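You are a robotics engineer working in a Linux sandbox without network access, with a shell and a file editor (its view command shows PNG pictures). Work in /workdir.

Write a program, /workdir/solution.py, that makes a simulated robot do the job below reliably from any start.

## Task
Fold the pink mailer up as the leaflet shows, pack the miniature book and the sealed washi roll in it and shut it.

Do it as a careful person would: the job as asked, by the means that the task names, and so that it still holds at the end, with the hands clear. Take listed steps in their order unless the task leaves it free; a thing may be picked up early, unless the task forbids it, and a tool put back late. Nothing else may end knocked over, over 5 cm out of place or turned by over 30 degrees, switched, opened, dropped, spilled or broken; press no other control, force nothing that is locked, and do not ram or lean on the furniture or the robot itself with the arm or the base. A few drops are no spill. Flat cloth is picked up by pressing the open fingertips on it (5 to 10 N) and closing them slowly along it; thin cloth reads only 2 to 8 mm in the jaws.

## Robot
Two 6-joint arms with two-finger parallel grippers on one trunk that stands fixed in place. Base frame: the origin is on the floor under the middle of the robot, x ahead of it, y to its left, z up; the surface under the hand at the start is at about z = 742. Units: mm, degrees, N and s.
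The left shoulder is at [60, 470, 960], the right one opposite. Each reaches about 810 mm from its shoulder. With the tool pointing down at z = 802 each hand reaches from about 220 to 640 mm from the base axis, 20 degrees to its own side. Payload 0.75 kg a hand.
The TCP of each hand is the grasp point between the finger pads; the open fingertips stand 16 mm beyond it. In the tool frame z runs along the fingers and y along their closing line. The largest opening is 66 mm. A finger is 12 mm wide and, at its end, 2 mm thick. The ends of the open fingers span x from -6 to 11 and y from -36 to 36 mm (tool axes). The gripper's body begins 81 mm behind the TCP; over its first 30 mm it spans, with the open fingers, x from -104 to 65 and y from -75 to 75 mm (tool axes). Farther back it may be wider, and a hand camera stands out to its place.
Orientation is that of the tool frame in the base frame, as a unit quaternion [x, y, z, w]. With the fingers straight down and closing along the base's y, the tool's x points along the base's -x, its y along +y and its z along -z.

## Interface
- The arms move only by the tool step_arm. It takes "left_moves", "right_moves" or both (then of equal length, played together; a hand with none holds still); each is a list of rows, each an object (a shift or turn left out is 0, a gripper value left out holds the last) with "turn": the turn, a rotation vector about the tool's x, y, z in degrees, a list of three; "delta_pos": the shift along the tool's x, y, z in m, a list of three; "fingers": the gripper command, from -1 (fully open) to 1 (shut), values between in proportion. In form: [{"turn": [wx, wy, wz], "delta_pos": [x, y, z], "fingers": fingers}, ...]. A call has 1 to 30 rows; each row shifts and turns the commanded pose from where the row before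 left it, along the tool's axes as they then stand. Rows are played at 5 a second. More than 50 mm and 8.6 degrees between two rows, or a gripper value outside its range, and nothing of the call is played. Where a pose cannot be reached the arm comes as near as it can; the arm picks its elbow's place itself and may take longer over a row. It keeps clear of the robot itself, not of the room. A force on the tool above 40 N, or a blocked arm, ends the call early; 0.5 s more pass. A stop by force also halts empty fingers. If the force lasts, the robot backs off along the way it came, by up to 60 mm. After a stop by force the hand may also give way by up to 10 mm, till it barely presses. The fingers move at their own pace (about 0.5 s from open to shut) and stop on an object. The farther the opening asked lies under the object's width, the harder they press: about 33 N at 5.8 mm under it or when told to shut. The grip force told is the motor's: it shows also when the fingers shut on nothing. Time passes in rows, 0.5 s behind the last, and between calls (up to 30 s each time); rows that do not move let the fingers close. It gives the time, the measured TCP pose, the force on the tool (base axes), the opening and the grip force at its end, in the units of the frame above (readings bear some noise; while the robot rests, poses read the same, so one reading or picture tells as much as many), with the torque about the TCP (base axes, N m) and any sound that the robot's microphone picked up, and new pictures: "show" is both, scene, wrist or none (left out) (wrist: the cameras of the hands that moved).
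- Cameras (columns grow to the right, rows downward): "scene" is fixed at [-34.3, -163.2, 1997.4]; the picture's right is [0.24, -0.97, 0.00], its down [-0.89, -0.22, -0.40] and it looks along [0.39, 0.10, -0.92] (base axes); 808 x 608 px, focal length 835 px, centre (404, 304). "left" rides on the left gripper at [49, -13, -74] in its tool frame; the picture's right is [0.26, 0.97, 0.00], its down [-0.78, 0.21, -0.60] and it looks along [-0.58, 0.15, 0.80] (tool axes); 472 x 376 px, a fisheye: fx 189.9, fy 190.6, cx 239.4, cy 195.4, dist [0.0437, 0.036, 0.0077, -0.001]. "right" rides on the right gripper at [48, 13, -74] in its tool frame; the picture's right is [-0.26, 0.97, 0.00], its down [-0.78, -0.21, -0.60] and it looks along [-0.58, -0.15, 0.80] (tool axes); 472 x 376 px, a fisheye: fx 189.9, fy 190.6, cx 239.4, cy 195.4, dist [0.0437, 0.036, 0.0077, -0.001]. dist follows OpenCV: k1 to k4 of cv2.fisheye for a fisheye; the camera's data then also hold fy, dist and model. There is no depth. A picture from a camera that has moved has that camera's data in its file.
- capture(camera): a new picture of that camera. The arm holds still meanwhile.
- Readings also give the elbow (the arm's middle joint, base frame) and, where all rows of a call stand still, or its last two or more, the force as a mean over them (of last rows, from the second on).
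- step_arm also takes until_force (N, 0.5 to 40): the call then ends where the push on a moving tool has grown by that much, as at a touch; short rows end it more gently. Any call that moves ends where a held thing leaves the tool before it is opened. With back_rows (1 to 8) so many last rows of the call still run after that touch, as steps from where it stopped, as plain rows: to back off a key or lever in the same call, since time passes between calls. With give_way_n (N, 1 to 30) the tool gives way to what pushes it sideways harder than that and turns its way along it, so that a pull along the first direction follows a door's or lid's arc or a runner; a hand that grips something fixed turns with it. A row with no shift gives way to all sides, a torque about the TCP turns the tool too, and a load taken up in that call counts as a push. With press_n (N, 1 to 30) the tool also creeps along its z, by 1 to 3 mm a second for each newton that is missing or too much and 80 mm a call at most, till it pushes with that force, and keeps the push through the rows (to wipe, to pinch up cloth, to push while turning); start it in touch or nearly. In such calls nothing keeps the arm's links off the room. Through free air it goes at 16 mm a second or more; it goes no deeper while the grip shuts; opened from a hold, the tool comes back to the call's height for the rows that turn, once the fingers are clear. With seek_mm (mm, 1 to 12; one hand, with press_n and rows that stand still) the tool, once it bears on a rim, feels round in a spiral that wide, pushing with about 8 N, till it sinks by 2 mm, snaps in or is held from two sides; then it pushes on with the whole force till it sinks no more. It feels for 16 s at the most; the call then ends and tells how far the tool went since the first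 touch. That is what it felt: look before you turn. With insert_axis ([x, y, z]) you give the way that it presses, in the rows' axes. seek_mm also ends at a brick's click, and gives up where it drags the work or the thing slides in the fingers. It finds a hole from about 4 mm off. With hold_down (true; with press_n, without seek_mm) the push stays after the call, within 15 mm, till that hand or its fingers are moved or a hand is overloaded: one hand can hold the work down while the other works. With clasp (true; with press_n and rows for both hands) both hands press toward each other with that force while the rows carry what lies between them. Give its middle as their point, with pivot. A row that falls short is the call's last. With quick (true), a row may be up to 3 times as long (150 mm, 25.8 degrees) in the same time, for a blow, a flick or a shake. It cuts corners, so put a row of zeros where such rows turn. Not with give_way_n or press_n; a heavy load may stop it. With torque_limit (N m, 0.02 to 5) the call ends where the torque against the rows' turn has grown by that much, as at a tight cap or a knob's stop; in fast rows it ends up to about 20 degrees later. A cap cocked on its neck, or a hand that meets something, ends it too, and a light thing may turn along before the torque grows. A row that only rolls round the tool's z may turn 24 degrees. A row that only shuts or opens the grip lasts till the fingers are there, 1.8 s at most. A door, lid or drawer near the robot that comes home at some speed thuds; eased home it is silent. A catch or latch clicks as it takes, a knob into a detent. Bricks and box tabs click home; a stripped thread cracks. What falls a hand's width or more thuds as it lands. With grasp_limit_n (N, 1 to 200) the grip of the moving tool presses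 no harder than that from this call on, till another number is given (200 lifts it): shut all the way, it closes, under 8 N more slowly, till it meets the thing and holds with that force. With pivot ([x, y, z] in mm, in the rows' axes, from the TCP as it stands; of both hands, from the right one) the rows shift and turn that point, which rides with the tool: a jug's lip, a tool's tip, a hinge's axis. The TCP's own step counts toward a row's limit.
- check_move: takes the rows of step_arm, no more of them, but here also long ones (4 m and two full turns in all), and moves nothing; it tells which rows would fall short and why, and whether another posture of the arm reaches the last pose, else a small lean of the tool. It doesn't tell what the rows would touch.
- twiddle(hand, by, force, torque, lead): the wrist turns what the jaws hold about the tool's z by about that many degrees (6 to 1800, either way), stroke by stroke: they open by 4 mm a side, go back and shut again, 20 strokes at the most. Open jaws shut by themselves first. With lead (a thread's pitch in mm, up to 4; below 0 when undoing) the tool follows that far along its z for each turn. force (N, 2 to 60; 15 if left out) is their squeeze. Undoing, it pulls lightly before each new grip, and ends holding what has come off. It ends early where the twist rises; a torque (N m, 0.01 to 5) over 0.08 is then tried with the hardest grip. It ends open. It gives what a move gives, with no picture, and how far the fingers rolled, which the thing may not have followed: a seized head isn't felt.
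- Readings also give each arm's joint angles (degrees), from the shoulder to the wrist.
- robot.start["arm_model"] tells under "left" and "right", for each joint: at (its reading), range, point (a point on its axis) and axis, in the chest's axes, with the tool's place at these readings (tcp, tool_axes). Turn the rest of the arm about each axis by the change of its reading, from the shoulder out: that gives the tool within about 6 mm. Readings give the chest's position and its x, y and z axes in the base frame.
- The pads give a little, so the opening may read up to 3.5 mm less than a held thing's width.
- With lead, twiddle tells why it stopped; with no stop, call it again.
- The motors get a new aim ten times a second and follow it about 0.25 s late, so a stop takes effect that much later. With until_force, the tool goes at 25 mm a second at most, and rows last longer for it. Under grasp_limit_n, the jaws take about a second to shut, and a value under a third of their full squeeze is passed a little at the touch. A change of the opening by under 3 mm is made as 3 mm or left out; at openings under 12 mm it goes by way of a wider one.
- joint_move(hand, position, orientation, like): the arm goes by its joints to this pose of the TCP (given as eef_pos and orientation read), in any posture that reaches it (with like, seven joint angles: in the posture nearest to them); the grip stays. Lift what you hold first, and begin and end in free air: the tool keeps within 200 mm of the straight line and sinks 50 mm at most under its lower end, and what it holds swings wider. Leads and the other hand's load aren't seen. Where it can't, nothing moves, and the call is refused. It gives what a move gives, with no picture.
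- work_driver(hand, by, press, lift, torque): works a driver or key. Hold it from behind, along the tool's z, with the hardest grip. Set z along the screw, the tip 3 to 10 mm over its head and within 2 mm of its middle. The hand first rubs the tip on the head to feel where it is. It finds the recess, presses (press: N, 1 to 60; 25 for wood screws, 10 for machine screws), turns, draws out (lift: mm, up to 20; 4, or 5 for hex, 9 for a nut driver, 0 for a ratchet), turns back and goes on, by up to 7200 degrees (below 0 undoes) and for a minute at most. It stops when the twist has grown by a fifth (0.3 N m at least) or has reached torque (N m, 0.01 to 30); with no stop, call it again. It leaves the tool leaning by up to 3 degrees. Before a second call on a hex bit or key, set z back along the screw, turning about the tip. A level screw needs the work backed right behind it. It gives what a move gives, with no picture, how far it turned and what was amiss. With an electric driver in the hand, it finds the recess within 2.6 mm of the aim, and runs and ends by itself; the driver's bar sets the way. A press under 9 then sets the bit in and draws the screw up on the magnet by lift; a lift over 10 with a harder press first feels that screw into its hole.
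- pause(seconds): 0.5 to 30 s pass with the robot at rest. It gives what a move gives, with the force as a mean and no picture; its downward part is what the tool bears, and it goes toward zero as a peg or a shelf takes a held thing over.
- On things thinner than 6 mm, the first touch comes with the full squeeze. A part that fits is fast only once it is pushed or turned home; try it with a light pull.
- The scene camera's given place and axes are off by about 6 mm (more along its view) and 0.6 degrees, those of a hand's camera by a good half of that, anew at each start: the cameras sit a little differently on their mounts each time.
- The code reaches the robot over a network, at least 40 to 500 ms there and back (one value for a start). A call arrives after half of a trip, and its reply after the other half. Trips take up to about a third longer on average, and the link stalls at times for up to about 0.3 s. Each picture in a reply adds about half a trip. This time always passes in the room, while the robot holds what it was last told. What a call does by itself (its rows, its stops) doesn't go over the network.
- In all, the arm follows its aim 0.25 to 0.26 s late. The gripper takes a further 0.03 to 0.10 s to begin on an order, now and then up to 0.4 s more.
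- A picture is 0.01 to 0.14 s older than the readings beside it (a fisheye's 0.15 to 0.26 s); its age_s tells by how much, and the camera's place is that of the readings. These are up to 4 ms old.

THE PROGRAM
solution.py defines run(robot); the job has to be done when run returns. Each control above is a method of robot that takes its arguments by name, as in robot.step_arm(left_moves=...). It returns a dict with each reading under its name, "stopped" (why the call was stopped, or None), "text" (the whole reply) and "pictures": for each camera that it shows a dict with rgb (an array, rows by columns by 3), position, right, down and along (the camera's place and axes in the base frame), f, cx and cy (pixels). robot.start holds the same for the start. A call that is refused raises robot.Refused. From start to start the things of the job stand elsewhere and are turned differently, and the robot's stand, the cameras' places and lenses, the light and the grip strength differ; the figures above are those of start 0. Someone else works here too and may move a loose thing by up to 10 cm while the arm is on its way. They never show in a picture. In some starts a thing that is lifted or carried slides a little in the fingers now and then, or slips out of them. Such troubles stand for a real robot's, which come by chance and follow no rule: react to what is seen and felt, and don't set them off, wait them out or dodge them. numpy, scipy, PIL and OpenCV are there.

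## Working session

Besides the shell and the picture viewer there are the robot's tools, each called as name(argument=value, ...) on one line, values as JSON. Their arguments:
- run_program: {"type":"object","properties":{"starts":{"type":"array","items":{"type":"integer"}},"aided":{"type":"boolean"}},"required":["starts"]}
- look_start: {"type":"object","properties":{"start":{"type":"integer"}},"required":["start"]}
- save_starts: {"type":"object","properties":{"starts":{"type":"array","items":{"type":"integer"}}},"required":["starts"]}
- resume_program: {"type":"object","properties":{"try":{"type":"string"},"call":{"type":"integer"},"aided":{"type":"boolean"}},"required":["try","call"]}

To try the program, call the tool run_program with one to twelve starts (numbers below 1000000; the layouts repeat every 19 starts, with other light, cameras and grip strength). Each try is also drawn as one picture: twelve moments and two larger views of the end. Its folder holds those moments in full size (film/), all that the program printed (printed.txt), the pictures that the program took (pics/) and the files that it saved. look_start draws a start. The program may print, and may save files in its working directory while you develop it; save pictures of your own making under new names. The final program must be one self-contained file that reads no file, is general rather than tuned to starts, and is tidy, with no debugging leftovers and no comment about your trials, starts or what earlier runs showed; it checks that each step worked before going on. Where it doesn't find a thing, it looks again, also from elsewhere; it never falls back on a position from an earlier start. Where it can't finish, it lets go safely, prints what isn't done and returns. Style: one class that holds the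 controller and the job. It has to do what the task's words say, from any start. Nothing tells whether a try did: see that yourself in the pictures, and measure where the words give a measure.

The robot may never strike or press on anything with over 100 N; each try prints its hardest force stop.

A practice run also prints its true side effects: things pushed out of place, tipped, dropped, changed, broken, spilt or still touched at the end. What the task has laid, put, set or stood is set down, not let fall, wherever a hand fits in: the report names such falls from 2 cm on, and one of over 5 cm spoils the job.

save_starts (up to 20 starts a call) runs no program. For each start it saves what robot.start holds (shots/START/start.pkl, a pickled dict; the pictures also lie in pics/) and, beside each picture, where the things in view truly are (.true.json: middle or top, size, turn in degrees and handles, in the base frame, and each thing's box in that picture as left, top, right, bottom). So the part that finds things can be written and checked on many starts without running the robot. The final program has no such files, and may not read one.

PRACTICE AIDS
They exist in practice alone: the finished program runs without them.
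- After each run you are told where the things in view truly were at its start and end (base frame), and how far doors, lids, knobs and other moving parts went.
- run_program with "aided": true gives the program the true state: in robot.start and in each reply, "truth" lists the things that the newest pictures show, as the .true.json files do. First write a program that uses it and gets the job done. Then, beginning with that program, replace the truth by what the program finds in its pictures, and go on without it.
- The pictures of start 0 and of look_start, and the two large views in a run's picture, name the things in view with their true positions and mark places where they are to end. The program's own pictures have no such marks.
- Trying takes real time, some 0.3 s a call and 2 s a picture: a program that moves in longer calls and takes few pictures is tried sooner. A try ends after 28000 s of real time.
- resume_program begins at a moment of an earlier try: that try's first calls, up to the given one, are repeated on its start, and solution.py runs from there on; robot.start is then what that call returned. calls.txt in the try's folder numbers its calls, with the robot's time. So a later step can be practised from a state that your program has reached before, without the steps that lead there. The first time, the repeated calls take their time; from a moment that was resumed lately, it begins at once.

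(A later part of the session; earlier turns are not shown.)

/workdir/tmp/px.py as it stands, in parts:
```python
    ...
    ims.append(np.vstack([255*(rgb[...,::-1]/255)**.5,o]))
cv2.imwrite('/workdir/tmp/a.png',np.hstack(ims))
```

run_program(starts=[100,101,102,103,104,105,106,107])

```text
start 100: the program ran to its end; ended at 1173 s after 650 calls; force stops 0; side effects: none; picture: runs/074_start100/film.png
truly, at the start (base frame, mm): pink mailer middle [287.0, -44.0, 743.0], turned -85.0 degrees; miniature book middle [470.0, -245.0, 751.0], turned 165.0 degrees; pink mailer inside top [291.0, -44.0, 745.0], turned -85.0 degrees; sealed washi roll middle [549.0, 131.0, 750.0], turned -99.0 degrees; pink mailer left back ear middle [360.0, 71.0, 743.0], turned to 0.0 degrees (shut 90.0, open 0.0); pink mailer left outer wall middle [277.0, 73.0, 743.0], turned to -0.0 degrees (shut 90.0, open 0.0); pink mailer left wall top middle [274.0, 106.0, 743.0], turned to 0.0 degrees (shut 90.0, open 0.0); pink mailer left inner wall middle [271.0, 138.0, 743.0], turned to 0.0 degrees (shut 90.0, open 0.0); pink mailer left lid wing middle [444.0, 68.0, 743.0], turned to 0.0 degrees (shut 90.0, open 0.0); pink mailer right inner wall middle [303.0, -227.0, 743.0], turned to 0.0 degrees (shut 90.0, open 0.0); pink mailer back wall middle [370.0, -37.0, 743.0], turned to -0.0 degrees (shut 90.0, open 0.0); pink mailer right back ear middle [378.0, -146.0, 743.0], turned to 0.0 degrees (shut 90.0, open 0.0); pink mailer right wall top middle [300.0, -195.0, 743.0], turned to 0.0 degrees (shut 90.0, open 0.0); pink mailer left front ear middle [196.0, 57.0, 743.0], turned to -0.0 degrees (shut 90.0, open 0.0); pink mailer right outer wall middle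 [297.0, -162.0, 743.0], turned to -0.0 degrees (shut 90.0, open 0.0); pink mailer right lid wing middle [461.0, -128.0, 743.0], turned to 0.0 degrees (shut 90.0, open 0.0)
truly, at the end (base frame, mm): folded blue t-shirt middle [369.0, 320.0, 773.0], turned -89.0 degrees; folded blue t-shirt middle [379.0, 324.0, 752.0], turned -91.0 degrees; pink mailer left wall top middle [375.0, 82.0, 803.0], turned to 83.3 degrees (shut 90.0, open 0.0); pink mailer left outer wall middle [375.0, 85.0, 773.0], turned to 89.6 degrees (shut 90.0, open 0.0); pink mailer left inner wall middle [375.0, 78.0, 774.0], turned to 95.9 degrees (shut 90.0, open 0.0); pink mailer left lid wing middle [375.0, 74.0, 779.0], turned to 89.0 degrees (shut 90.0, open 0.0); pink mailer lid middle [375.0, -3.0, 800.0], turned to 91.5 degrees (shut 90.0, open 0.0); pink mailer right wall top middle [374.0, -88.0, 803.0], turned to 81.2 degrees (shut 90.0, open 0.0); pink mailer front wall middle [320.0, -3.0, 773.0], turned to 89.3 degrees (shut 90.0, open 0.0); pink mailer tuck flap middle [323.0, -3.0, 772.0], turned to 88.1 degrees (shut 90.0, open 0.0); pink mailer right outer wall middle [374.0, -92.0, 773.0], turned to 89.6 degrees (shut 90.0, open 0.0); pink mailer right front ear middle [344.0, -88.0, 772.0], turned to 89.5 degrees (shut 90.0, open 0.0); pink mailer right inner wall middle [374.0, -85.0, 775.0], turned to 98.0 degrees (shut 90.0, open 0.0); pink mailer right lid wing middle [375.0, -80.0, 779.0], turned to 89.7 degrees (shut 90.0, open 0.0); pink mailer back wall middle [428.0, -3.0, 773.0], turned to 91.0 degrees (shut 90.0, open 0.0); yellow napkin middle [612.0, 283.0, 766.0], its own corners [[638.0, 380.0, 768.0], [605.0, 278.0, 742.0], [666.0, 184.0, 742.0], [678.0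, 349.0, 742.0]], 29% lying open
truly, parts that move: pink mailer left back ear turns from 90 (shut) to 0 (open) degrees: 0 at the start, -32.6 to 172 on the way, 89.5 at the end; pink mailer left outer wall turns from 90 (shut) to 0 (open) degrees: -0 at the start, -0.1 to 91.1 on the way, 89.6 at the end; pink mailer left wall top turns from 90 (shut) to 0 (open) degrees: 0 at the start, 0 to 91.1 on the way, 83.3 at the end; pink mailer left inner wall turns from 90 (shut) to 0 (open) degrees: 0 at the start, 0 to 109.4 on the way, 95.9 at the end; pink mailer left lid wing turns from 90 (shut) to 0 (open) degrees: 0 at the start, 0 to 165.8 on the way, 89 at the end; pink mailer right inner wall turns from 90 (shut) to 0 (open) degrees: 0 at the start, 0 to 109.5 on the way, 98 at the end; pink mailer back wall turns from 90 (shut) to 0 (open) degrees: -0 at the start, -0 to 150.5 on the way, 91 at the end; pink mailer right back ear turns from 90 (shut) to 0 (open) degrees: 0 at the start, -32.9 to 172 on the way, 89.5 at the end
The mailer is folded, packed and shut.

start 101: the program ran to its end; ended at 1350 s after 634 calls; force stops 0; side effects: none; picture: runs/074_start101/film.png
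truly, at the start (base frame, mm): pink mailer middle [357.0, 0.0, 743.0], turned -81.0 degrees; miniature book middle [522.0, -271.0, 751.0], turned -89.0 degrees; pink mailer inside top [361.0, 1.0, 745.0], turned -81.0 degrees; sealed washi roll middle [586.0, 165.0, 750.0], turned -85.0 degrees; pink mailer left outer wall middle [338.0, 117.0, 743.0], turned to -0.0 degrees (shut 90.0, open 0.0); pink mailer left wall top middle [333.0, 149.0, 743.0], turned to 0.0 degrees (shut 90.0, open 0.0); pink mailer left inner wall middle [328.0, 181.0, 743.0], turned to 0.0 degrees (shut 90.0, open 0.0); pink mailer left front ear middle [259.0, 95.0, 743.0], turned to -0.0 degrees (shut 90.0, open 0.0); pink mailer left back ear middle [421.0, 120.0, 743.0], turned to 0.0 degrees (shut 90.0, open 0.0); pink mailer right front ear middle [292.0, -120.0, 743.0], turned to -0.0 degrees (shut 90.0, open 0.0); pink mailer right wall top middle [380.0, -149.0, 743.0], turned to 0.0 degrees (shut 90.0, open 0.0); pink mailer right outer wall middle [375.0, -116.0, 743.0], turned to -0.0 degrees (shut 90.0, open 0.0); pink mailer right inner wall middle [385.0, -181.0, 743.0], turned to 0.0 degrees (shut 90.0, open 0.0); pink mailer front wall middle [274.0, -13.0, 743.0], turned to 0.0 degrees (shut 90.0, open 0.0); pink mailer back wall middle [439.0, 13.0, 743.0], turned to -0.0 degrees (shut 90.0, open 0.0); pink mailer left lid wing middle [505.0, 123.0, 743.0], turned to 0.0 degrees (shut 90.0, open 0.0)
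truly, at the end (base frame, mm): folded blue t-shirt middle [419.0, 320.0, 773.0], turned -89.0 degrees; pink mailer left wall top middle [376.0, 80.0, 803.0], turned to 83.8 degrees (shut 90.0, open 0.0); folded blue t-shirt middle [429.0, 324.0, 752.0], turned -91.0 degrees; pink mailer left outer wall middle [376.0, 84.0, 773.0], turned to 89.6 degrees (shut 90.0, open 0.0); pink mailer left inner wall middle [376.0, 76.0, 774.0], turned to 95.4 degrees (shut 90.0, open 0.0); pink mailer left lid wing middle [377.0, 72.0, 779.0], turned to 90.8 degrees (shut 90.0, open 0.0); pink mailer lid middle [374.0, -5.0, 800.0], turned to 91.5 degrees (shut 90.0, open 0.0); pink mailer right wall top middle [371.0, -90.0, 803.0], turned to 80.9 degrees (shut 90.0, open 0.0); pink mailer front wall middle [319.0, -3.0, 773.0], turned to 89.3 degrees (shut 90.0, open 0.0); pink mailer tuck flap middle [322.0, -3.0, 772.0], turned to 88.1 degrees (shut 90.0, open 0.0); pink mailer right outer wall middle [371.0, -93.0, 773.0], turned to 89.6 degrees (shut 90.0, open 0.0); pink mailer right front ear middle [341.0, -89.0, 772.0], turned to 89.5 degrees (shut 90.0, open 0.0); pink mailer right inner wall middle [371.0, -86.0, 775.0], turned to 98.3 degrees (shut 90.0, open 0.0); pink mailer right lid wing middle [372.0, -82.0, 779.0], turned to 89.7 degrees (shut 90.0, open 0.0); pink mailer back wall middle [427.0, -6.0, 773.0], turned to 91.1 degrees (shut 90.0, open 0.0); yellow napkin middle [662.0, 283.0, 766.0], its own corners [[688.0, 380.0, 768.0], [655.0, 278.0, 742.0], [716.0, 184.0, 742.0], [729.0, 349.0, 742.0]], 29% lying open
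truly, parts that move: pink mailer left outer wall turns from 90 (shut) to 0 (open) degrees: -0 at the start, -1.5 to 90.8 on the way, 89.6 at the end; pink mailer left wall top turns from 90 (shut) to 0 (open) degrees: 0 at the start, 0 to 98.4 on the way, 83.8 at the end; pink mailer left inner wall turns from 90 (shut) to 0 (open) degrees: 0 at the start, -0.1 to 109.2 on the way, 95.4 at the end; pink mailer left front ear turns from 90 (shut) to 0 (open) degrees: -0 at the start, -34.2 to 172 on the way, 89.5 at the end; pink mailer left back ear turns from 90 (shut) to 0 (open) degrees: 0 at the start, -35.6 to 172 on the way, 89.5 at the end; pink mailer right front ear turns from 90 (shut) to 0 (open) degrees: -0 at the start, -34.5 to 172 on the way, 89.5 at the end; pink mailer right wall top turns from 90 (shut) to 0 (open) degrees: 0 at the start, -2.5 to 93.2 on the way, 80.9 at the end; pink mailer right outer wall turns from 90 (shut) to 0 (open) degrees: -0 at the start, -6.3 to 90.6 on the way, 89.6 at the end
The mailer is folded, packed and shut.

start 102: the program ran to its end; ended at 1135 s after 634 calls; force stops 0; side effects: none; picture: runs/074_start102/film.png
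truly, at the start (base frame, mm): pink mailer middle [378.0, 73.0, 743.0], turned -107.0 degrees; miniature book middle [508.0, -198.0, 751.0], turned 30.0 degrees; pink mailer inside top [382.0, 71.0, 745.0], turned -107.0 degrees; sealed washi roll middle [584.0, 242.0, 750.0], turned -70.0 degrees; pink mailer left front ear middle [332.0, 201.0, 743.0], turned to -0.0 degrees (shut 90.0, open 0.0); pink mailer left outer wall middle [414.0, 185.0, 743.0], turned to -0.0 degrees (shut 90.0, open 0.0); pink mailer left wall top middle [423.0, 217.0, 743.0], turned to 0.0 degrees (shut 90.0, open 0.0); pink mailer left inner wall middle [433.0, 247.0, 743.0], turned to 0.0 degrees (shut 90.0, open 0.0); pink mailer front wall middle [299.0, 97.0, 743.0], turned to 0.0 degrees (shut 90.0, open 0.0); pink mailer left back ear middle [489.0, 152.0, 743.0], turned to 0.0 degrees (shut 90.0, open 0.0); pink mailer right inner wall middle [323.0, -102.0, 743.0], turned to 0.0 degrees (shut 90.0, open 0.0); pink mailer right wall top middle [333.0, -71.0, 743.0], turned to 0.0 degrees (shut 90.0, open 0.0); pink mailer right front ear middle [267.0, -6.0, 743.0], turned to -0.0 degrees (shut 90.0, open 0.0); pink mailer right outer wall middle [343.0, -40.0, 743.0], turned to -0.0 degrees (shut 90.0, open 0.0); pink mailer back wall middle [458.0, 48.0, 743.0], turned to -0.0 degrees (shut 90.0, open 0.0); folded blue t-shirt middle [419.0, 420.0, 773.0], turned -89.0 degrees
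truly, at the end (base frame, mm): pink mailer left wall top middle [376.0, 80.0, 803.0], turned to 81.5 degrees (shut 90.0, open 0.0); pink mailer left outer wall middle [376.0, 84.0, 773.0], turned to 89.6 degrees (shut 90.0, open 0.0); pink mailer left inner wall middle [376.0, 77.0, 775.0], turned to 97.7 degrees (shut 90.0, open 0.0); pink mailer left lid wing middle [377.0, 72.0, 779.0], turned to 89.7 degrees (shut 90.0, open 0.0); folded blue t-shirt middle [419.0, 420.0, 773.0], turned -89.0 degrees; pink mailer lid middle [376.0, -5.0, 800.0], turned to 91.5 degrees (shut 90.0, open 0.0); folded blue t-shirt middle [429.0, 424.0, 752.0], turned -91.0 degrees; pink mailer right wall top middle [375.0, -90.0, 803.0], turned to 81.3 degrees (shut 90.0, open 0.0); pink mailer front wall middle [321.0, -4.0, 773.0], turned to 89.3 degrees (shut 90.0, open 0.0); pink mailer tuck flap middle [324.0, -5.0, 772.0], turned to 88.1 degrees (shut 90.0, open 0.0); pink mailer right outer wall middle [375.0, -93.0, 773.0], turned to 89.6 degrees (shut 90.0, open 0.0); pink mailer right front ear middle [344.0, -90.0, 772.0], turned to 89.5 degrees (shut 90.0, open 0.0); pink mailer right inner wall middle [375.0, -86.0, 775.0], turned to 97.9 degrees (shut 90.0, open 0.0); pink mailer right lid wing middle [376.0, -82.0, 779.0], turned to 89.0 degrees (shut 90.0, open 0.0); pink mailer back wall middle [429.0, -5.0, 773.0], turned to 91.0 degrees (shut 90.0, open 0.0); purple album page middle [524.0, -505.0, 756.0], turned -90.0 degrees
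truly, parts that move: pink mailer left front ear turns from 90 (shut) to 0 (open) degrees: -0 at the start, -29.8 to 172 on the way, 89.5 at the end; pink mailer left outer wall turns from 90 (shut) to 0 (open) degrees: -0 at the start, -0.2 to 90.9 on the way, 89.6 at the end; pink mailer left wall top turns from 90 (shut) to 0 (open) degrees: 0 at the start, -0.1 to 97.4 on the way, 81.5 at the end; pink mailer left inner wall turns from 90 (shut) to 0 (open) degrees: 0 at the start, 0 to 110 on the way, 97.7 at the end; pink mailer front wall turns from 90 (shut) to 0 (open) degrees: 0 at the start, 0 to 150.3 on the way, 89.3 at the end; pink mailer left back ear turns from 90 (shut) to 0 (open) degrees: 0 at the start, -32.1 to 172 on the way, 89.5 at the end; pink mailer right inner wall turns from 90 (shut) to 0 (open) degrees: 0 at the start, 0 to 109.7 on the way, 97.9 at the end; pink mailer right wall top turns from 90 (shut) to 0 (open) degrees: 0 at the start, -2.5 to 95 on the way, 81.3 at the end
The mailer is folded, packed and shut.

start 103: the program ran to its end; ended at 1233 s after 647 calls; force stops 0; side effects: none; picture: runs/074_start103/film.png
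truly, at the start (base frame, mm): pink mailer middle [314.0, 68.0, 743.0], turned -108.0 degrees; miniature book middle [513.0, -156.0, 751.0], turned -145.0 degrees; pink mailer inside top [318.0, 67.0, 745.0], turned -108.0 degrees; sealed washi roll middle [479.0, 252.0, 750.0], turned -115.0 degrees; pink mailer right back ear middle [359.0, -60.0, 743.0], turned to 0.0 degrees (shut 90.0, open 0.0); pink mailer left inner wall middle [369.0, 242.0, 743.0], turned to 0.0 degrees (shut 90.0, open 0.0); pink mailer right outer wall middle [278.0, -45.0, 743.0], turned to -0.0 degrees (shut 90.0, open 0.0); pink mailer left wall top middle [359.0, 212.0, 743.0], turned to 0.0 degrees (shut 90.0, open 0.0); pink mailer right wall top middle [268.0, -76.0, 743.0], turned to 0.0 degrees (shut 90.0, open 0.0); pink mailer right lid wing middle [442.0, -76.0, 743.0], turned to 0.0 degrees (shut 90.0, open 0.0); pink mailer left outer wall middle [350.0, 180.0, 743.0], turned to -0.0 degrees (shut 90.0, open 0.0); pink mailer back wall middle [394.0, 43.0, 743.0], turned to -0.0 degrees (shut 90.0, open 0.0); pink mailer right inner wall middle [259.0, -107.0, 743.0], turned to 0.0 degrees (shut 90.0, open 0.0); folded blue t-shirt middle [369.0, 420.0, 773.0], turned -89.0 degrees; pink mailer left back ear middle [425.0, 147.0, 743.0], turned to 0.0 degrees (shut 90.0, open 0.0); pink mailer lid middle [472.0, 18.0, 743.0], turned to -0.0 degrees (shut 90.0, open 0.0)
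truly, at the end (base frame, mm): pink mailer left wall top middle [372.0, 83.0, 803.0], turned to 83.7 degrees (shut 90.0, open 0.0); pink mailer left outer wall middle [372.0, 86.0, 773.0], turned to 89.6 degrees (shut 90.0, open 0.0); pink mailer left inner wall middle [372.0, 79.0, 774.0], turned to 95.6 degrees (shut 90.0, open 0.0); pink mailer left lid wing middle [373.0, 74.0, 779.0], turned to 90.6 degrees (shut 90.0, open 0.0); folded blue t-shirt middle [369.0, 420.0, 773.0], turned -89.0 degrees; folded blue t-shirt middle [379.0, 425.0, 752.0], turned -91.0 degrees; pink mailer lid middle [370.0, -3.0, 800.0], turned to 91.5 degrees (shut 90.0, open 0.0); pink mailer right wall top middle [368.0, -88.0, 803.0], turned to 80.8 degrees (shut 90.0, open 0.0); purple album page middle [474.0, -505.0, 756.0], turned -90.0 degrees; pink mailer front wall middle [316.0, -1.0, 773.0], turned to 89.3 degrees (shut 90.0, open 0.0); pink mailer right outer wall middle [368.0, -91.0, 773.0], turned to 89.6 degrees (shut 90.0, open 0.0); pink mailer tuck flap middle [319.0, -2.0, 772.0], turned to 88.1 degrees (shut 90.0, open 0.0); pink mailer right front ear middle [338.0, -87.0, 772.0], turned to 89.5 degrees (shut 90.0, open 0.0); pink mailer right inner wall middle [368.0, -84.0, 775.0], turned to 98.4 degrees (shut 90.0, open 0.0); pink mailer right lid wing middle [369.0, -80.0, 779.0], turned to 89.8 degrees (shut 90.0, open 0.0); pink mailer back wall middle [423.0, -4.0, 773.0], turned to 91.0 degrees (shut 90.0, open 0.0)
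truly, parts that move: pink mailer right back ear turns from 90 (shut) to 0 (open) degrees: 0 at the start, -36.1 to 172 on the way, 89.5 at the end; pink mailer left inner wall turns from 90 (shut) to 0 (open) degrees: 0 at the start, -0.1 to 109.9 on the way, 95.6 at the end; pink mailer right outer wall turns from 90 (shut) to 0 (open) degrees: -0 at the start, -5.9 to 90.5 on the way, 89.6 at the end; pink mailer left wall top turns from 90 (shut) to 0 (open) degrees: 0 at the start, -0.1 to 97.7 on the way, 83.7 at the end; pink mailer right wall top turns from 90 (shut) to 0 (open) degrees: 0 at the start, -2.6 to 94.2 on the way, 80.8 at the end; pink mailer right lid wing turns from 90 (shut) to 0 (open) degrees: 0 at the start, -10.7 to 164 on the way, 89.8 at the end; pink mailer left outer wall turns from 90 (shut) to 0 (open) degrees: -0 at the start, -0.2 to 90.9 on the way, 89.6 at the end; pink mailer back wall turns from 90 (shut) to 0 (open) degrees: -0 at the start, -0 to 151.3 on the way, 91 at the end
The mailer is folded, packed and shut.

start 104: the program ran to its end; ended at 1355 s after 647 calls; force stops 0; side effects: none; picture: runs/074_start104/film.png
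truly, at the start (base frame, mm): pink mailer middle [368.0, 77.0, 743.0], turned -102.0 degrees; miniature book middle [432.0, -163.0, 751.0], turned -29.0 degrees; pink mailer inside top [372.0, 76.0, 745.0], turned -102.0 degrees; sealed washi roll middle [521.0, 274.0, 750.0], turned -79.0 degrees; pink mailer right wall top middle [338.0, -71.0, 743.0], turned to 0.0 degrees (shut 90.0, open 0.0); pink mailer right front ear middle [266.0, -13.0, 743.0], turned to -0.0 degrees (shut 90.0, open 0.0); pink mailer right inner wall middle [331.0, -102.0, 743.0], turned to 0.0 degrees (shut 90.0, open 0.0); pink mailer right outer wall middle [345.0, -39.0, 743.0], turned to -0.0 degrees (shut 90.0, open 0.0); pink mailer left front ear middle [310.0, 200.0, 743.0], turned to -0.0 degrees (shut 90.0, open 0.0); pink mailer front wall middle [287.0, 94.0, 743.0], turned to 0.0 degrees (shut 90.0, open 0.0); pink mailer right back ear middle [427.0, -46.0, 743.0], turned to 0.0 degrees (shut 90.0, open 0.0); pink mailer left outer wall middle [392.0, 193.0, 743.0], turned to -0.0 degrees (shut 90.0, open 0.0); pink mailer left wall top middle [399.0, 225.0, 743.0], turned to 0.0 degrees (shut 90.0, open 0.0); pink mailer left inner wall middle [405.0, 256.0, 743.0], turned to 0.0 degrees (shut 90.0, open 0.0); pink mailer left back ear middle [471.0, 167.0, 743.0], turned to 0.0 degrees (shut 90.0, open 0.0); pink mailer back wall middle [450.0, 60.0, 743.0], turned to -0.0 degrees (shut 90.0, open 0.0)
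truly, at the end (base frame, mm): pink mailer middle [366.0, -3.0, 743.0], turned -91.0 degrees; pink mailer left wall top middle [367.0, 82.0, 803.0], turned to 84.2 degrees (shut 90.0, open 0.0); pink mailer left outer wall middle [367.0, 85.0, 773.0], turned to 89.6 degrees (shut 90.0, open 0.0); pink mailer left inner wall middle [367.0, 78.0, 774.0], turned to 95.1 degrees (shut 90.0, open 0.0); pink mailer left lid wing middle [368.0, 74.0, 779.0], turned to 89.7 degrees (shut 90.0, open 0.0); purple album page middle [474.0, -455.0, 756.0], turned -90.0 degrees; pink mailer lid middle [367.0, -3.0, 800.0], turned to 91.5 degrees (shut 90.0, open 0.0); pink mailer right wall top middle [365.0, -89.0, 803.0], turned to 80.9 degrees (shut 90.0, open 0.0); pink mailer front wall middle [312.0, -3.0, 773.0], turned to 89.3 degrees (shut 90.0, open 0.0); pink mailer tuck flap middle [315.0, -3.0, 772.0], turned to 88.1 degrees (shut 90.0, open 0.0); folded blue t-shirt middle [369.0, 470.0, 773.0], turned -89.0 degrees; pink mailer right outer wall middle [365.0, -92.0, 773.0], turned to 89.6 degrees (shut 90.0, open 0.0); pink mailer right front ear middle [335.0, -88.0, 772.0], turned to 89.5 degrees (shut 90.0, open 0.0); pink mailer right inner wall middle [365.0, -85.0, 775.0], turned to 98.3 degrees (shut 90.0, open 0.0); pink mailer back wall middle [420.0, -4.0, 773.0], turned to 91.0 degrees (shut 90.0, open 0.0); pink mailer right lid wing middle [366.0, -81.0, 779.0], turned to 89.0 degrees (shut 90.0, open 0.0)
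truly, parts that move: pink mailer right wall top turns from 90 (shut) to 0 (open) degrees: 0 at the start, -1.8 to 97.7 on the way, 80.9 at the end; pink mailer right front ear turns from 90 (shut) to 0 (open) degrees: -0 at the start, -32.9 to 172 on the way, 89.5 at the end; pink mailer right inner wall turns from 90 (shut) to 0 (open) degrees: 0 at the start, 0 to 109.6 on the way, 98.3 at the end; pink mailer right outer wall turns from 90 (shut) to 0 (open) degrees: -0 at the start, -8.4 to 90.6 on the way, 89.6 at the end; pink mailer left front ear turns from 90 (shut) to 0 (open) degrees: -0 at the start, -32.8 to 172 on the way, 89.5 at the end; pink mailer front wall turns from 90 (shut) to 0 (open) degrees: 0 at the start, 0 to 151.1 on the way, 89.3 at the end; pink mailer right back ear turns from 90 (shut) to 0 (open) degrees: 0 at the start, -35.9 to 172 on the way, 89.5 at the end; pink mailer left outer wall turns from 90 (shut) to 0 (open) degrees: -0 at the start, -0.6 to 90.9 on the way, 89.6 at the end
The mailer is folded, packed and shut.

start 105: the program ran to its end; ended at 1151 s after 644 calls; force stops 0; side effects: none; picture: runs/074_start105/film.png
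truly, at the start (base frame, mm): pink mailer middle [316.0, 61.0, 743.0], turned -92.0 degrees; miniature book middle [476.0, -193.0, 751.0], turned 166.0 degrees; pink mailer inside top [320.0, 61.0, 745.0], turned -92.0 degrees; sealed washi roll middle [553.0, 236.0, 750.0], turned -68.0 degrees; pink mailer left back ear middle [402.0, 167.0, 743.0], turned to 0.0 degrees (shut 90.0, open 0.0); pink mailer left inner wall middle [322.0, 244.0, 743.0], turned to 0.0 degrees (shut 90.0, open 0.0); pink mailer left wall top middle [321.0, 212.0, 743.0], turned to 0.0 degrees (shut 90.0, open 0.0); pink mailer left outer wall middle [320.0, 179.0, 743.0], turned to -0.0 degrees (shut 90.0, open 0.0); pink mailer left lid wing middle [485.0, 154.0, 743.0], turned to 0.0 degrees (shut 90.0, open 0.0); folded blue t-shirt middle [369.0, 420.0, 773.0], turned -89.0 degrees; folded blue t-shirt middle [379.0, 424.0, 752.0], turned -91.0 degrees; pink mailer left front ear middle [238.0, 172.0, 743.0], turned to -0.0 degrees (shut 90.0, open 0.0); pink mailer right inner wall middle [310.0, -122.0, 743.0], turned to 0.0 degrees (shut 90.0, open 0.0); pink mailer right wall top middle [311.0, -90.0, 743.0], turned to 0.0 degrees (shut 90.0, open 0.0); pink mailer back wall middle [400.0, 59.0, 743.0], turned to -0.0 degrees (shut 90.0, open 0.0); pink mailer right outer wall middle [312.0, -57.0, 743.0], turned to -0.0 degrees (shut 90.0, open 0.0)
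truly, at the end (base frame, mm): pink mailer left wall top middle [378.0, 90.0, 803.0], turned to 84.0 degrees (shut 90.0, open 0.0); pink mailer left outer wall middle [378.0, 93.0, 773.0], turned to 89.6 degrees (shut 90.0, open 0.0); pink mailer left inner wall middle [378.0, 86.0, 774.0], turned to 95.3 degrees (shut 90.0, open 0.0); pink mailer left lid wing middle [379.0, 82.0, 779.0], turned to 89.0 degrees (shut 90.0, open 0.0); folded blue t-shirt middle [369.0, 420.0, 773.0], turned -89.0 degrees; folded blue t-shirt middle [379.0, 424.0, 752.0], turned -91.0 degrees; purple album page middle [474.0, -505.0, 756.0], turned -90.0 degrees; pink mailer lid middle [379.0, 5.0, 800.0], turned to 91.4 degrees (shut 90.0, open 0.0); pink mailer right wall top middle [378.0, -81.0, 803.0], turned to 80.4 degrees (shut 90.0, open 0.0); pink mailer front wall middle [324.0, 5.0, 773.0], turned to 89.3 degrees (shut 90.0, open 0.0); pink mailer tuck flap middle [327.0, 5.0, 772.0], turned to 88.1 degrees (shut 90.0, open 0.0); pink mailer right outer wall middle [378.0, -84.0, 773.0], turned to 89.6 degrees (shut 90.0, open 0.0); pink mailer right front ear middle [348.0, -81.0, 772.0], turned to 89.5 degrees (shut 90.0, open 0.0); pink mailer right inner wall middle [378.0, -77.0, 775.0], turned to 98.9 degrees (shut 90.0, open 0.0); pink mailer back wall middle [432.0, 5.0, 773.0], turned to 91.1 degrees (shut 90.0, open 0.0); pink mailer right lid wing middle [379.0, -72.0, 779.0], turned to 90.4 degrees (shut 90.0, open 0.0)
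truly, parts that move: pink mailer left back ear turns from 90 (shut) to 0 (open) degrees: 0 at the start, -29 to 172 on the way, 89.5 at the end; pink mailer left inner wall turns from 90 (shut) to 0 (open) degrees: 0 at the start, 0 to 109.9 on the way, 95.3 at the end; pink mailer left wall top turns from 90 (shut) to 0 (open) degrees: 0 at the start, -0.7 to 95.6 on the way, 84 at the end; pink mailer left outer wall turns from 90 (shut) to 0 (open) degrees: -0 at the start, -0.6 to 90.9 on the way, 89.6 at the end; pink mailer left lid wing turns from 90 (shut) to 0 (open) degrees: 0 at the start, 0 to 165 on the way, 89 at the end; pink mailer left front ear turns from 90 (shut) to 0 (open) degrees: -0 at the start, -31.7 to 172 on the way, 89.5 at the end; pink mailer right inner wall turns from 90 (shut) to 0 (open) degrees: 0 at the start, 0 to 109.4 on the way, 98.9 at the end; pink mailer right wall top turns from 90 (shut) to 0 (open) degrees: 0 at the start, -2.6 to 95.9 on the way, 80.4 at the end
The mailer is folded, packed and shut.

start 106: the program ran to its end; ended at 1116 s after 656 calls; force stops 0; side effects: none; picture: runs/074_start106/film.png
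truly, at the start (base frame, mm): pink mailer middle [360.0, -45.0, 743.0], turned -109.0 degrees; miniature book middle [476.0, -302.0, 751.0], turned 159.0 degrees; pink mailer inside top [364.0, -46.0, 745.0], turned -109.0 degrees; sealed washi roll middle [563.0, 112.0, 750.0], turned -103.0 degrees; pink mailer left front ear middle [317.0, 84.0, 743.0], turned to -0.0 degrees (shut 90.0, open 0.0); pink mailer left wall top middle [409.0, 98.0, 743.0], turned to 0.0 degrees (shut 90.0, open 0.0); pink mailer left outer wall middle [398.0, 67.0, 743.0], turned to -0.0 degrees (shut 90.0, open 0.0); pink mailer left inner wall middle [419.0, 129.0, 743.0], turned to 0.0 degrees (shut 90.0, open 0.0); folded blue t-shirt middle [419.0, 270.0, 773.0], turned -89.0 degrees; pink mailer front wall middle [282.0, -18.0, 743.0], turned to 0.0 degrees (shut 90.0, open 0.0); pink mailer left back ear middle [473.0, 32.0, 743.0], turned to 0.0 degrees (shut 90.0, open 0.0); folded blue t-shirt middle [429.0, 274.0, 752.0], turned -91.0 degrees; pink mailer right inner wall middle [302.0, -218.0, 743.0], turned to 0.0 degrees (shut 90.0, open 0.0); pink mailer right back ear middle [403.0, -174.0, 743.0], turned to 0.0 degrees (shut 90.0, open 0.0); pink mailer right wall top middle [312.0, -188.0, 743.0], turned to 0.0 degrees (shut 90.0, open 0.0); pink mailer right outer wall middle [323.0, -157.0, 743.0], turned to -0.0 degrees (shut 90.0, open 0.0)
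truly, at the end (base frame, mm): folded blue t-shirt middle [419.0, 270.0, 773.0], turned -89.0 degrees; folded blue t-shirt middle [429.0, 274.0, 752.0], turned -91.0 degrees; pink mailer left wall top middle [374.0, 75.0, 803.0], turned to 82.6 degrees (shut 90.0, open 0.0); pink mailer left outer wall middle [374.0, 79.0, 773.0], turned to 89.6 degrees (shut 90.0, open 0.0); pink mailer left inner wall middle [374.0, 72.0, 774.0], turned to 96.7 degrees (shut 90.0, open 0.0); pink mailer left lid wing middle [375.0, 68.0, 779.0], turned to 89.0 degrees (shut 90.0, open 0.0); pink mailer lid middle [373.0, -10.0, 800.0], turned to 91.5 degrees (shut 90.0, open 0.0); pink mailer right wall top middle [371.0, -95.0, 803.0], turned to 81.8 degrees (shut 90.0, open 0.0); pink mailer front wall middle [318.0, -9.0, 773.0], turned to 89.3 degrees (shut 90.0, open 0.0); pink mailer tuck flap middle [321.0, -9.0, 772.0], turned to 88.1 degrees (shut 90.0, open 0.0); pink mailer right outer wall middle [371.0, -98.0, 773.0], turned to 89.6 degrees (shut 90.0, open 0.0); pink mailer right front ear middle [340.0, -94.0, 772.0], turned to 89.5 degrees (shut 90.0, open 0.0); pink mailer right inner wall middle [371.0, -91.0, 774.0], turned to 97.4 degrees (shut 90.0, open 0.0); pink mailer right lid wing middle [372.0, -87.0, 779.0], turned to 89.0 degrees (shut 90.0, open 0.0); pink mailer back wall middle [426.0, -11.0, 773.0], turned to 91.0 degrees (shut 90.0, open 0.0); yellow napkin middle [662.0, 233.0, 766.0], its own corners [[688.0, 330.0, 768.0], [655.0, 228.0, 742.0], [716.0, 134.0, 742.0], [728.0, 299.0, 742.0]], 29% lying open
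truly, parts that move: pink mailer left front ear turns from 90 (shut) to 0 (open) degrees: -0 at the start, -26.4 to 172 on the way, 89.5 at the end; pink mailer left wall top turns from 90 (shut) to 0 (open) degrees: 0 at the start, 0 to 91.9 on the way, 82.6 at the end; pink mailer left outer wall turns from 90 (shut) to 0 (open) degrees: -0 at the start, -0.2 to 91.2 on the way, 89.6 at the end; pink mailer left inner wall turns from 90 (shut) to 0 (open) degrees: 0 at the start, -0.2 to 110.7 on the way, 96.7 at the end; pink mailer front wall turns from 90 (shut) to 0 (open) degrees: 0 at the start, 0 to 149 on the way, 89.3 at the end; pink mailer left back ear turns from 90 (shut) to 0 (open) degrees: 0 at the start, -28.4 to 172 on the way, 89.5 at the end; pink mailer right inner wall turns from 90 (shut) to 0 (open) degrees: 0 at the start, 0 to 109.4 on the way, 97.4 at the end; pink mailer right back ear turns from 90 (shut) to 0 (open) degrees: 0 at the start, -28.7 to 172 on the way, 89.5 at the end
Trouble: the roll is not to be seen in the box.
The mailer is folded, packed and shut.

start 107: the program ran to its end; ended at 1142 s after 676 calls; force stops 1, the hardest at 44 N; side effects: none; picture: runs/074_start107/film.png
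truly, at the start (base frame, mm): pink mailer middle [324.0, -107.0, 743.0], turned -77.0 degrees; miniature book middle [442.0, -346.0, 751.0], turned 25.0 degrees; pink mailer inside top [328.0, -106.0, 745.0], turned -77.0 degrees; sealed washi roll middle [535.0, 88.0, 750.0], turned -61.0 degrees; pink mailer right inner wall middle [364.0, -285.0, 743.0], turned to 0.0 degrees (shut 90.0, open 0.0); pink mailer right wall top middle [357.0, -254.0, 743.0], turned to 0.0 degrees (shut 90.0, open 0.0); pink mailer right outer wall middle [350.0, -222.0, 743.0], turned to -0.0 degrees (shut 90.0, open 0.0); pink mailer right front ear middle [268.0, -231.0, 743.0], turned to -0.0 degrees (shut 90.0, open 0.0); pink mailer right back ear middle [428.0, -194.0, 743.0], turned to 0.0 degrees (shut 90.0, open 0.0); pink mailer front wall middle [243.0, -125.0, 743.0], turned to 0.0 degrees (shut 90.0, open 0.0); pink mailer right lid wing middle [508.0, -166.0, 743.0], turned to 0.0 degrees (shut 90.0, open 0.0); pink mailer back wall middle [405.0, -88.0, 743.0], turned to -0.0 degrees (shut 90.0, open 0.0); pink mailer lid middle [485.0, -70.0, 743.0], turned to -0.0 degrees (shut 90.0, open 0.0); pink mailer left front ear middle [220.0, -19.0, 743.0], turned to -0.0 degrees (shut 90.0, open 0.0); blue t-shirt middle [667.0, -386.0, 774.0], its own corners (two of the hem, then the upper outer ends) [[588.0, -390.0, 743.0], [660.0, -382.0, 743.0], [716.0, -484.0, 743.0], [612.0, -309.0, 743.0]], the middle of its top edge [751.0, -408.0, 747.0], 20% lying open; pink mailer left outer wall middle [298.0, 9.0, 743.0], turned to -0.0 degrees (shut 90.0, open 0.0)
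truly, at the end (base frame, mm): folded blue t-shirt middle [369.0, 270.0, 773.0], turned -89.0 degrees; folded blue t-shirt middle [379.0, 274.0, 752.0], turned -91.0 degrees; pink mailer left wall top middle [371.0, 86.0, 803.0], turned to 82.4 degrees (shut 90.0, open 0.0); pink mailer left outer wall middle [371.0, 89.0, 773.0], turned to 89.6 degrees (shut 90.0, open 0.0); pink mailer left inner wall middle [371.0, 82.0, 774.0], turned to 96.9 degrees (shut 90.0, open 0.0); pink mailer left lid wing middle [372.0, 78.0, 779.0], turned to 89.0 degrees (shut 90.0, open 0.0); pink mailer lid middle [372.0, 0.0, 800.0], turned to 91.5 degrees (shut 90.0, open 0.0); pink mailer right wall top middle [371.0, -85.0, 803.0], turned to 80.8 degrees (shut 90.0, open 0.0); pink mailer front wall middle [317.0, 0.0, 773.0], turned to 89.3 degrees (shut 90.0, open 0.0); pink mailer tuck flap middle [320.0, 0.0, 772.0], turned to 88.1 degrees (shut 90.0, open 0.0); pink mailer right outer wall middle [371.0, -88.0, 773.0], turned to 89.6 degrees (shut 90.0, open 0.0); pink mailer right front ear middle [341.0, -85.0, 772.0], turned to 89.5 degrees (shut 90.0, open 0.0); pink mailer right inner wall middle [371.0, -81.0, 775.0], turned to 98.4 degrees (shut 90.0, open 0.0); pink mailer back wall middle [425.0, 1.0, 773.0], turned to 91.0 degrees (shut 90.0, open 0.0); pink mailer right lid wing middle [372.0, -77.0, 779.0], turned to 89.0 degrees (shut 90.0, open 0.0); yellow napkin middle [612.0, 233.0, 766.0], its own corners [[638.0, 330.0, 768.0], [605.0, 228.0, 742.0], [666.0, 134.0, 742.0], [678.0, 299.0, 742.0]], 29% lying open
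truly, parts that move: pink mailer right inner wall turns from 90 (shut) to 0 (open) degrees: 0 at the start, 0 to 109.3 on the way, 98.4 at the end; pink mailer right wall top turns from 90 (shut) to 0 (open) degrees: 0 at the start, -2.2 to 96.6 on the way, 80.8 at the end; pink mailer right outer wall turns from 90 (shut) to 0 (open) degrees: -0 at the start, -6.3 to 90.5 on the way, 89.6 at the end; pink mailer right front ear turns from 90 (shut) to 0 (open) degrees: -0 at the start, -29.1 to 172 on the way, 89.5 at the end; pink mailer right back ear turns from 90 (shut) to 0 (open) degrees: 0 at the start, -30.2 to 172 on the way, 89.5 at the end; pink mailer front wall turns from 90 (shut) to 0 (open) degrees: 0 at the start, 0 to 150 on the way, 89.3 at the end; pink mailer right lid wing turns from 90 (shut) to 0 (open) degrees: 0 at the start, -9.2 to 165.5 on the way, 89 at the end; pink mailer back wall turns from 90 (shut) to 0 (open) degrees: -0 at the start, -0 to 149.7 on the way, 91 at the end
At the front panel: stopped in row 3 (left hand): the force on the tool passed its limit at 44 N (the readings are from after the stop); the commanded pose is now the measured one.
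At the front panel: row 2 (row 2: the arm would meet the robot's body; short by 4.0 mm and 0.0 degrees).
Trouble: the front panel does not stay folded.
The mailer is folded, packed and shut.
```

```bash
cd /workdir; ls runs/074_start106 runs/074_start106/film; ls runs/074_start106/pics | wc -l; ls runs/074_start106/pics | tail -60 | grep png | tr '\n' ' '; head -3 runs/074_start106/calls.txt | cut -c1-200; cat tmp/mont.py
```

```text
runs/074_start106:
calls.txt
film
film.png
pics
printed.txt
solution.py

runs/074_start106/film:
00_0s.png
01_112s.png
02_337s.png
03_470s.png
04_599s.png
05_692s.png
06_814s.png
07_907s.png
08_958s.png
09_1020s.png
10_1072s.png
11_1116s.png
330
572_right.png 581_scene.png 582_left.png 583_right.png 591_right.png 592_scene.png 595_scene.png 599_scene.png 600_right.png 610_scene.png 611_right.png 625_scene.png 626_right.png 630_scene.png 631_left.png 632_right.png 635_scene.png 639_scene.png 640_left.png 655_scene.png 656_left.png 660_scene.png 661_left.png 662_right.png 683_scene.png 684_left.png 685_right.png 686_scene.png 687_left.png 688_right.png 1 1.9 s joint_move
2 3.5 s joint_move
3 3.5 s capture
import sys,cv2,numpy as np
# usage: mont.py out cols scale files...
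out,cols,sc=sys.argv[1],int(sys.argv[2]),float(sys.argv[3])
ims=[]
for f in sys.argv[4:]:
    im=cv2.imread(f);im=cv2.resize(im,None,fx=sc,fy=sc,interpolation=cv2.INTER_CUBIC if sc>1 else cv2.INTER_AREA)
    cv2.putText(im,f.split('/')[-1],(5,18),0,.55,(0,255,255),2);ims.append(im)
h=max(i.shape[0] for i in ims);w=max(i.shape[1] for i in ims)
rows=(len(ims)+cols-1)//cols
M=np.zeros((h*rows,w*cols,3),np.uint8)
for k,i in enumerate(ims): M[k//cols*h:k//cols*h+i.shape[0],k%cols*w:k%cols*w+i.shape[1]]=i
cv2.imwrite(out,M)
```

View /workdir/runs/074_start106/film.png

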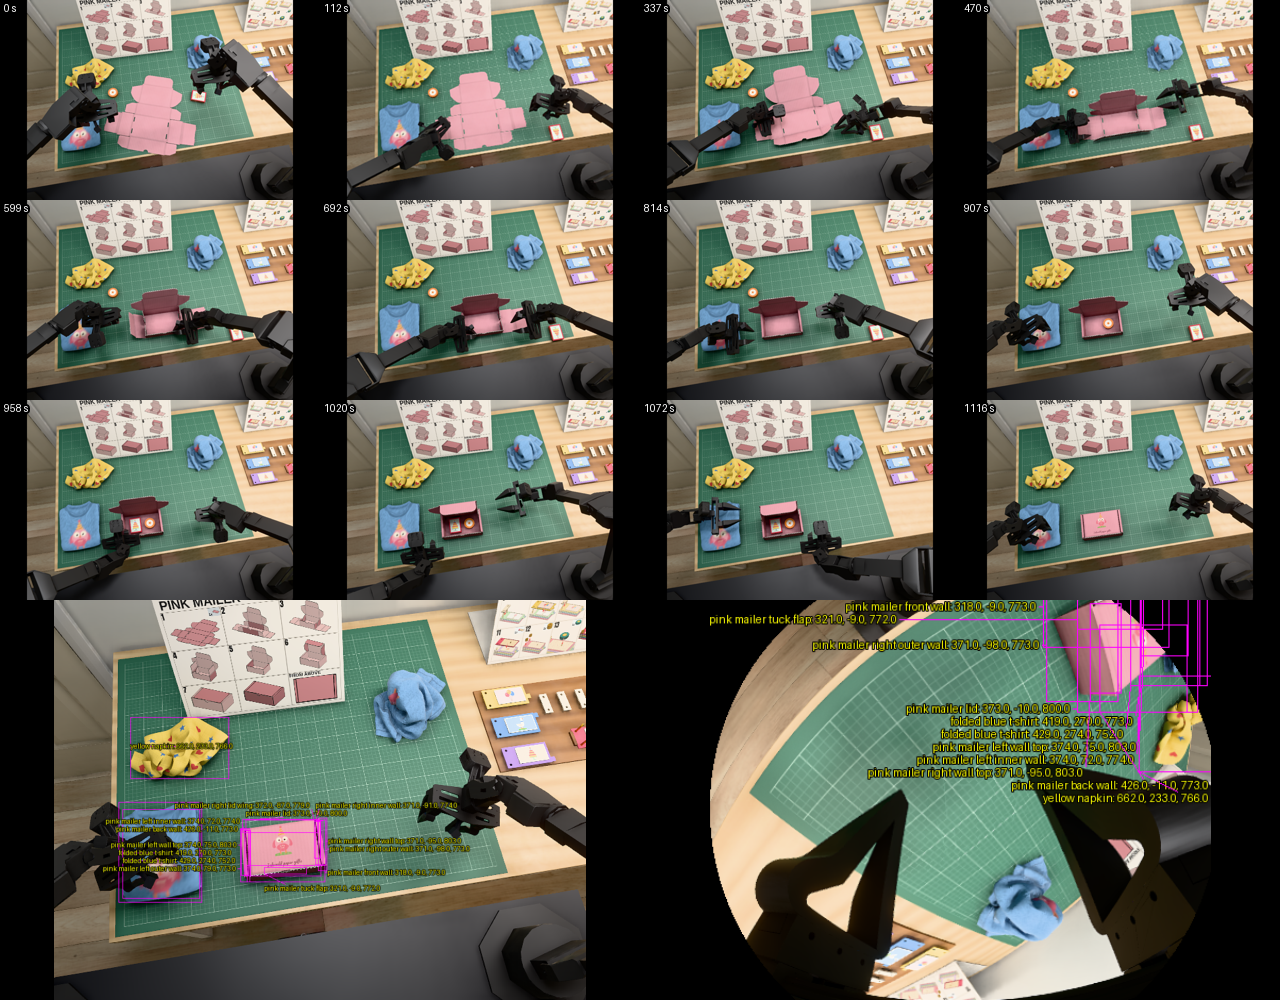

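```bash
cd /workdir && cat > tmp/ends.py <<'E'
import sys,glob,cv2,numpy as np
rows=[]
for d in sorted(glob.glob(f'runs/{sys.argv[1]}_start*')):
    f=sorted(glob.glob(d+'/film/*.png'))
    ims=[]
    for k in (-3,-2,-1):
        im=cv2.imread(f[k]);h,w=im.shape[:2];im=cv2.resize(im,(808,608))[260:500,220:480].copy();ims.append(im)
    cv2.putText(ims[0],d[-3:],(5,18),0,.6,(0,255,255),2);rows.append(np.hstack(ims))
if len(rows)%2: rows.append(rows[0]*0)
cv2.imwrite('tmp/a.png',np.vstack([np.hstack(rows[i:i+2]) for i in range(0,len(rows),2)]))
E
python3 tmp/ends.py 074; ls runs/074_start106/pics | grep png | awk -F_ '$1>505 && $1<570' | tr '\n' ' '; echo; grep -n "stop\|force" runs/074_start107/calls.txt | head; sed -n 1,3p runs/074_start107/printed.txt | cut -c1-100; tail -3 runs/074_start107/calls.txt
```

```text
506_scene.png 507_right.png 511_scene.png 512_right.png 516_scene.png 517_left.png 518_right.png 522_left.png 523_scene.png 526_left.png 528_left.png 537_scene.png 538_left.png 539_right.png 547_left.png 548_scene.png 559_scene.png 560_left.png 561_right.png 562_left.png 563_scene.png 566_right.png 567_scene.png 
At the front panel: stopped in row 3 (left hand): the force on the tool passed its limit at 44 N (th
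At the front panel: row 2 (row 2: the arm would meet the robot's body; short by 4.0 mm and 0.0 degre
Trouble: the front panel does not stay folded.
674 1141.9 s capture
675 1142.0 s capture
676 1142.1 s capture
```

View /workdir/tmp/a.png

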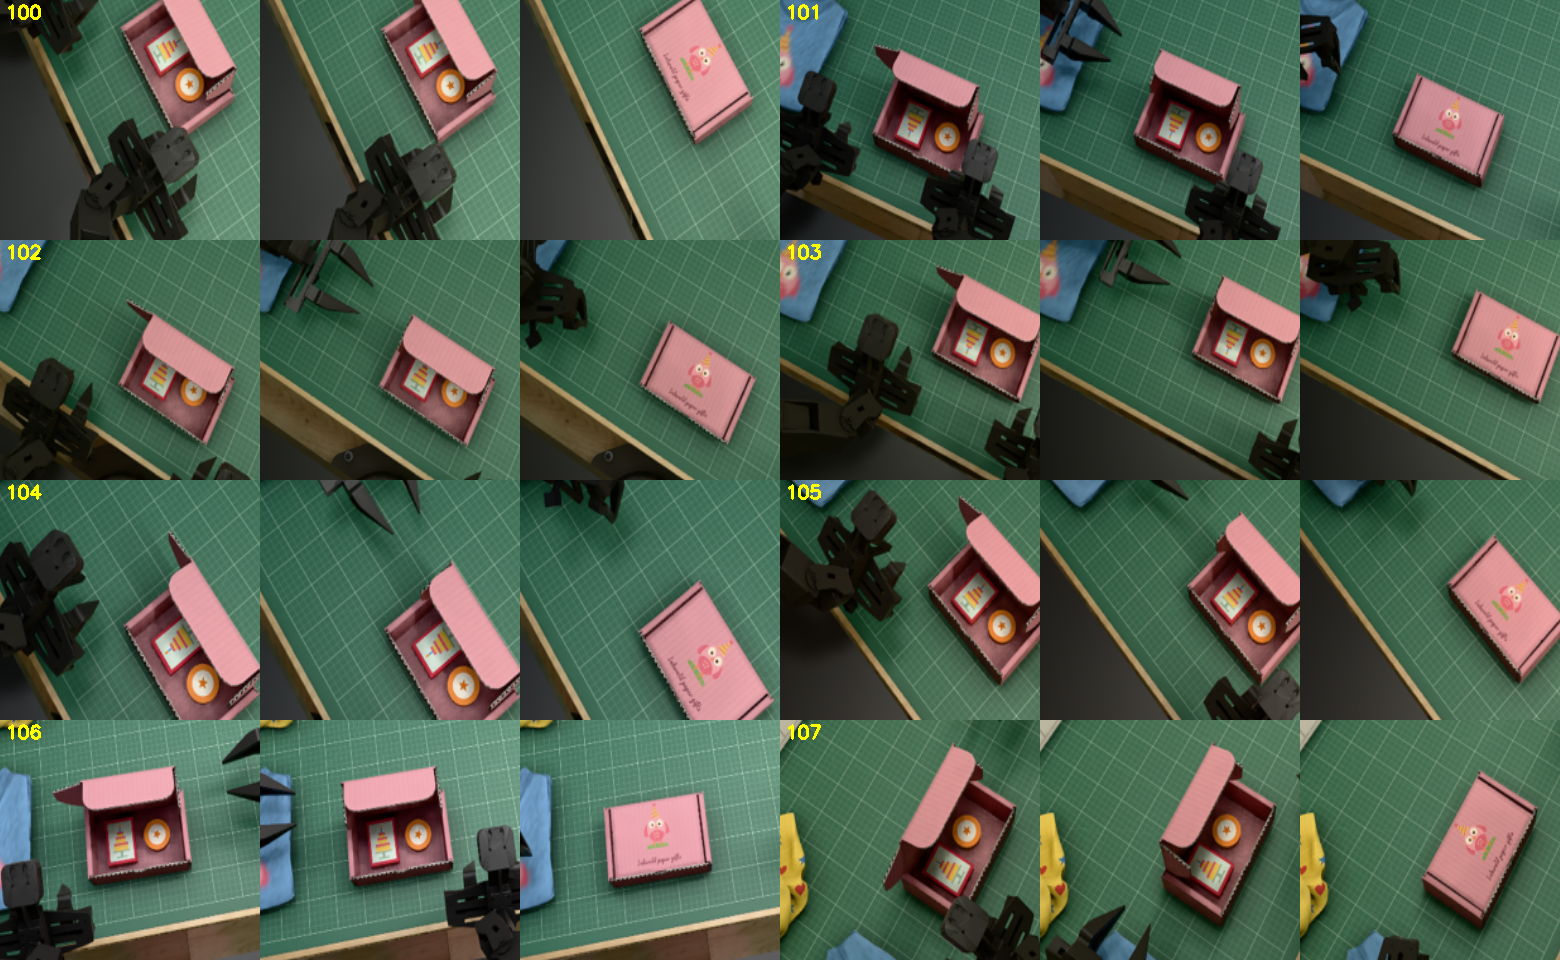

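```bash
cd /workdir && ls runs/074_start107/pics | grep png | awk -F_ '$1>130 && $1<300' | tr '\n' ' '; python3 tmp/mont.py tmp/a.png 4 0.8 runs/074_start106/pics/547_left.png runs/074_start106/pics/562_left.png runs/074_start105/pics/$(ls runs/074_start105/pics | grep left.png | awk -F_ '$1>535 && $1<556' | head -1) runs/074_start106/pics/528_left.png; sed -n 150,215p runs/074_start107/calls.txt | awk '{printf "%s:%s ",$1,substr($4,1,4)}'
```

```text
137_scene.png 138_left.png 139_right.png 142_scene.png 147_scene.png 148_right.png 172_scene.png 173_right.png 177_scene.png 182_scene.png 183_right.png 194_scene.png 195_left.png 196_right.png 205_scene.png 206_left.png 207_right.png 218_scene.png 219_left.png 220_right.png 224_scene.png 229_scene.png 230_right.png 245_scene.png 246_right.png 252_scene.png 257_scene.png 258_right.png 260_scene.png 265_scene.png 269_scene.png 273_scene.png 280_scene.png 281_left.png 282_right.png 284_scene.png 289_scene.png 290_right.png 150:capt 151:step 152:step 153:step 154:capt 155:step 156:step 157:step 158:step 159:capt 160:capt 161:step 162:step 163:step 164:step 165:step 166:step 167:step 168:step 169:step 170:capt 171:capt 172:capt 173:step 174:step 175:step 176:step 177:step 178:step 179:step 180:step 181:capt 182:capt 183:capt 184:step 185:step 186:step 187:step 188:step 189:step 190:step 191:step 192:step 193:capt 194:capt 195:capt 196:step 197:step 198:step 199:capt 200:step 201:step 202:step 203:step 204:capt 205:capt 206:step 207:step 208:step 209:step 210:step 211:step 212:step 213:step 214:step 215:step 
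```

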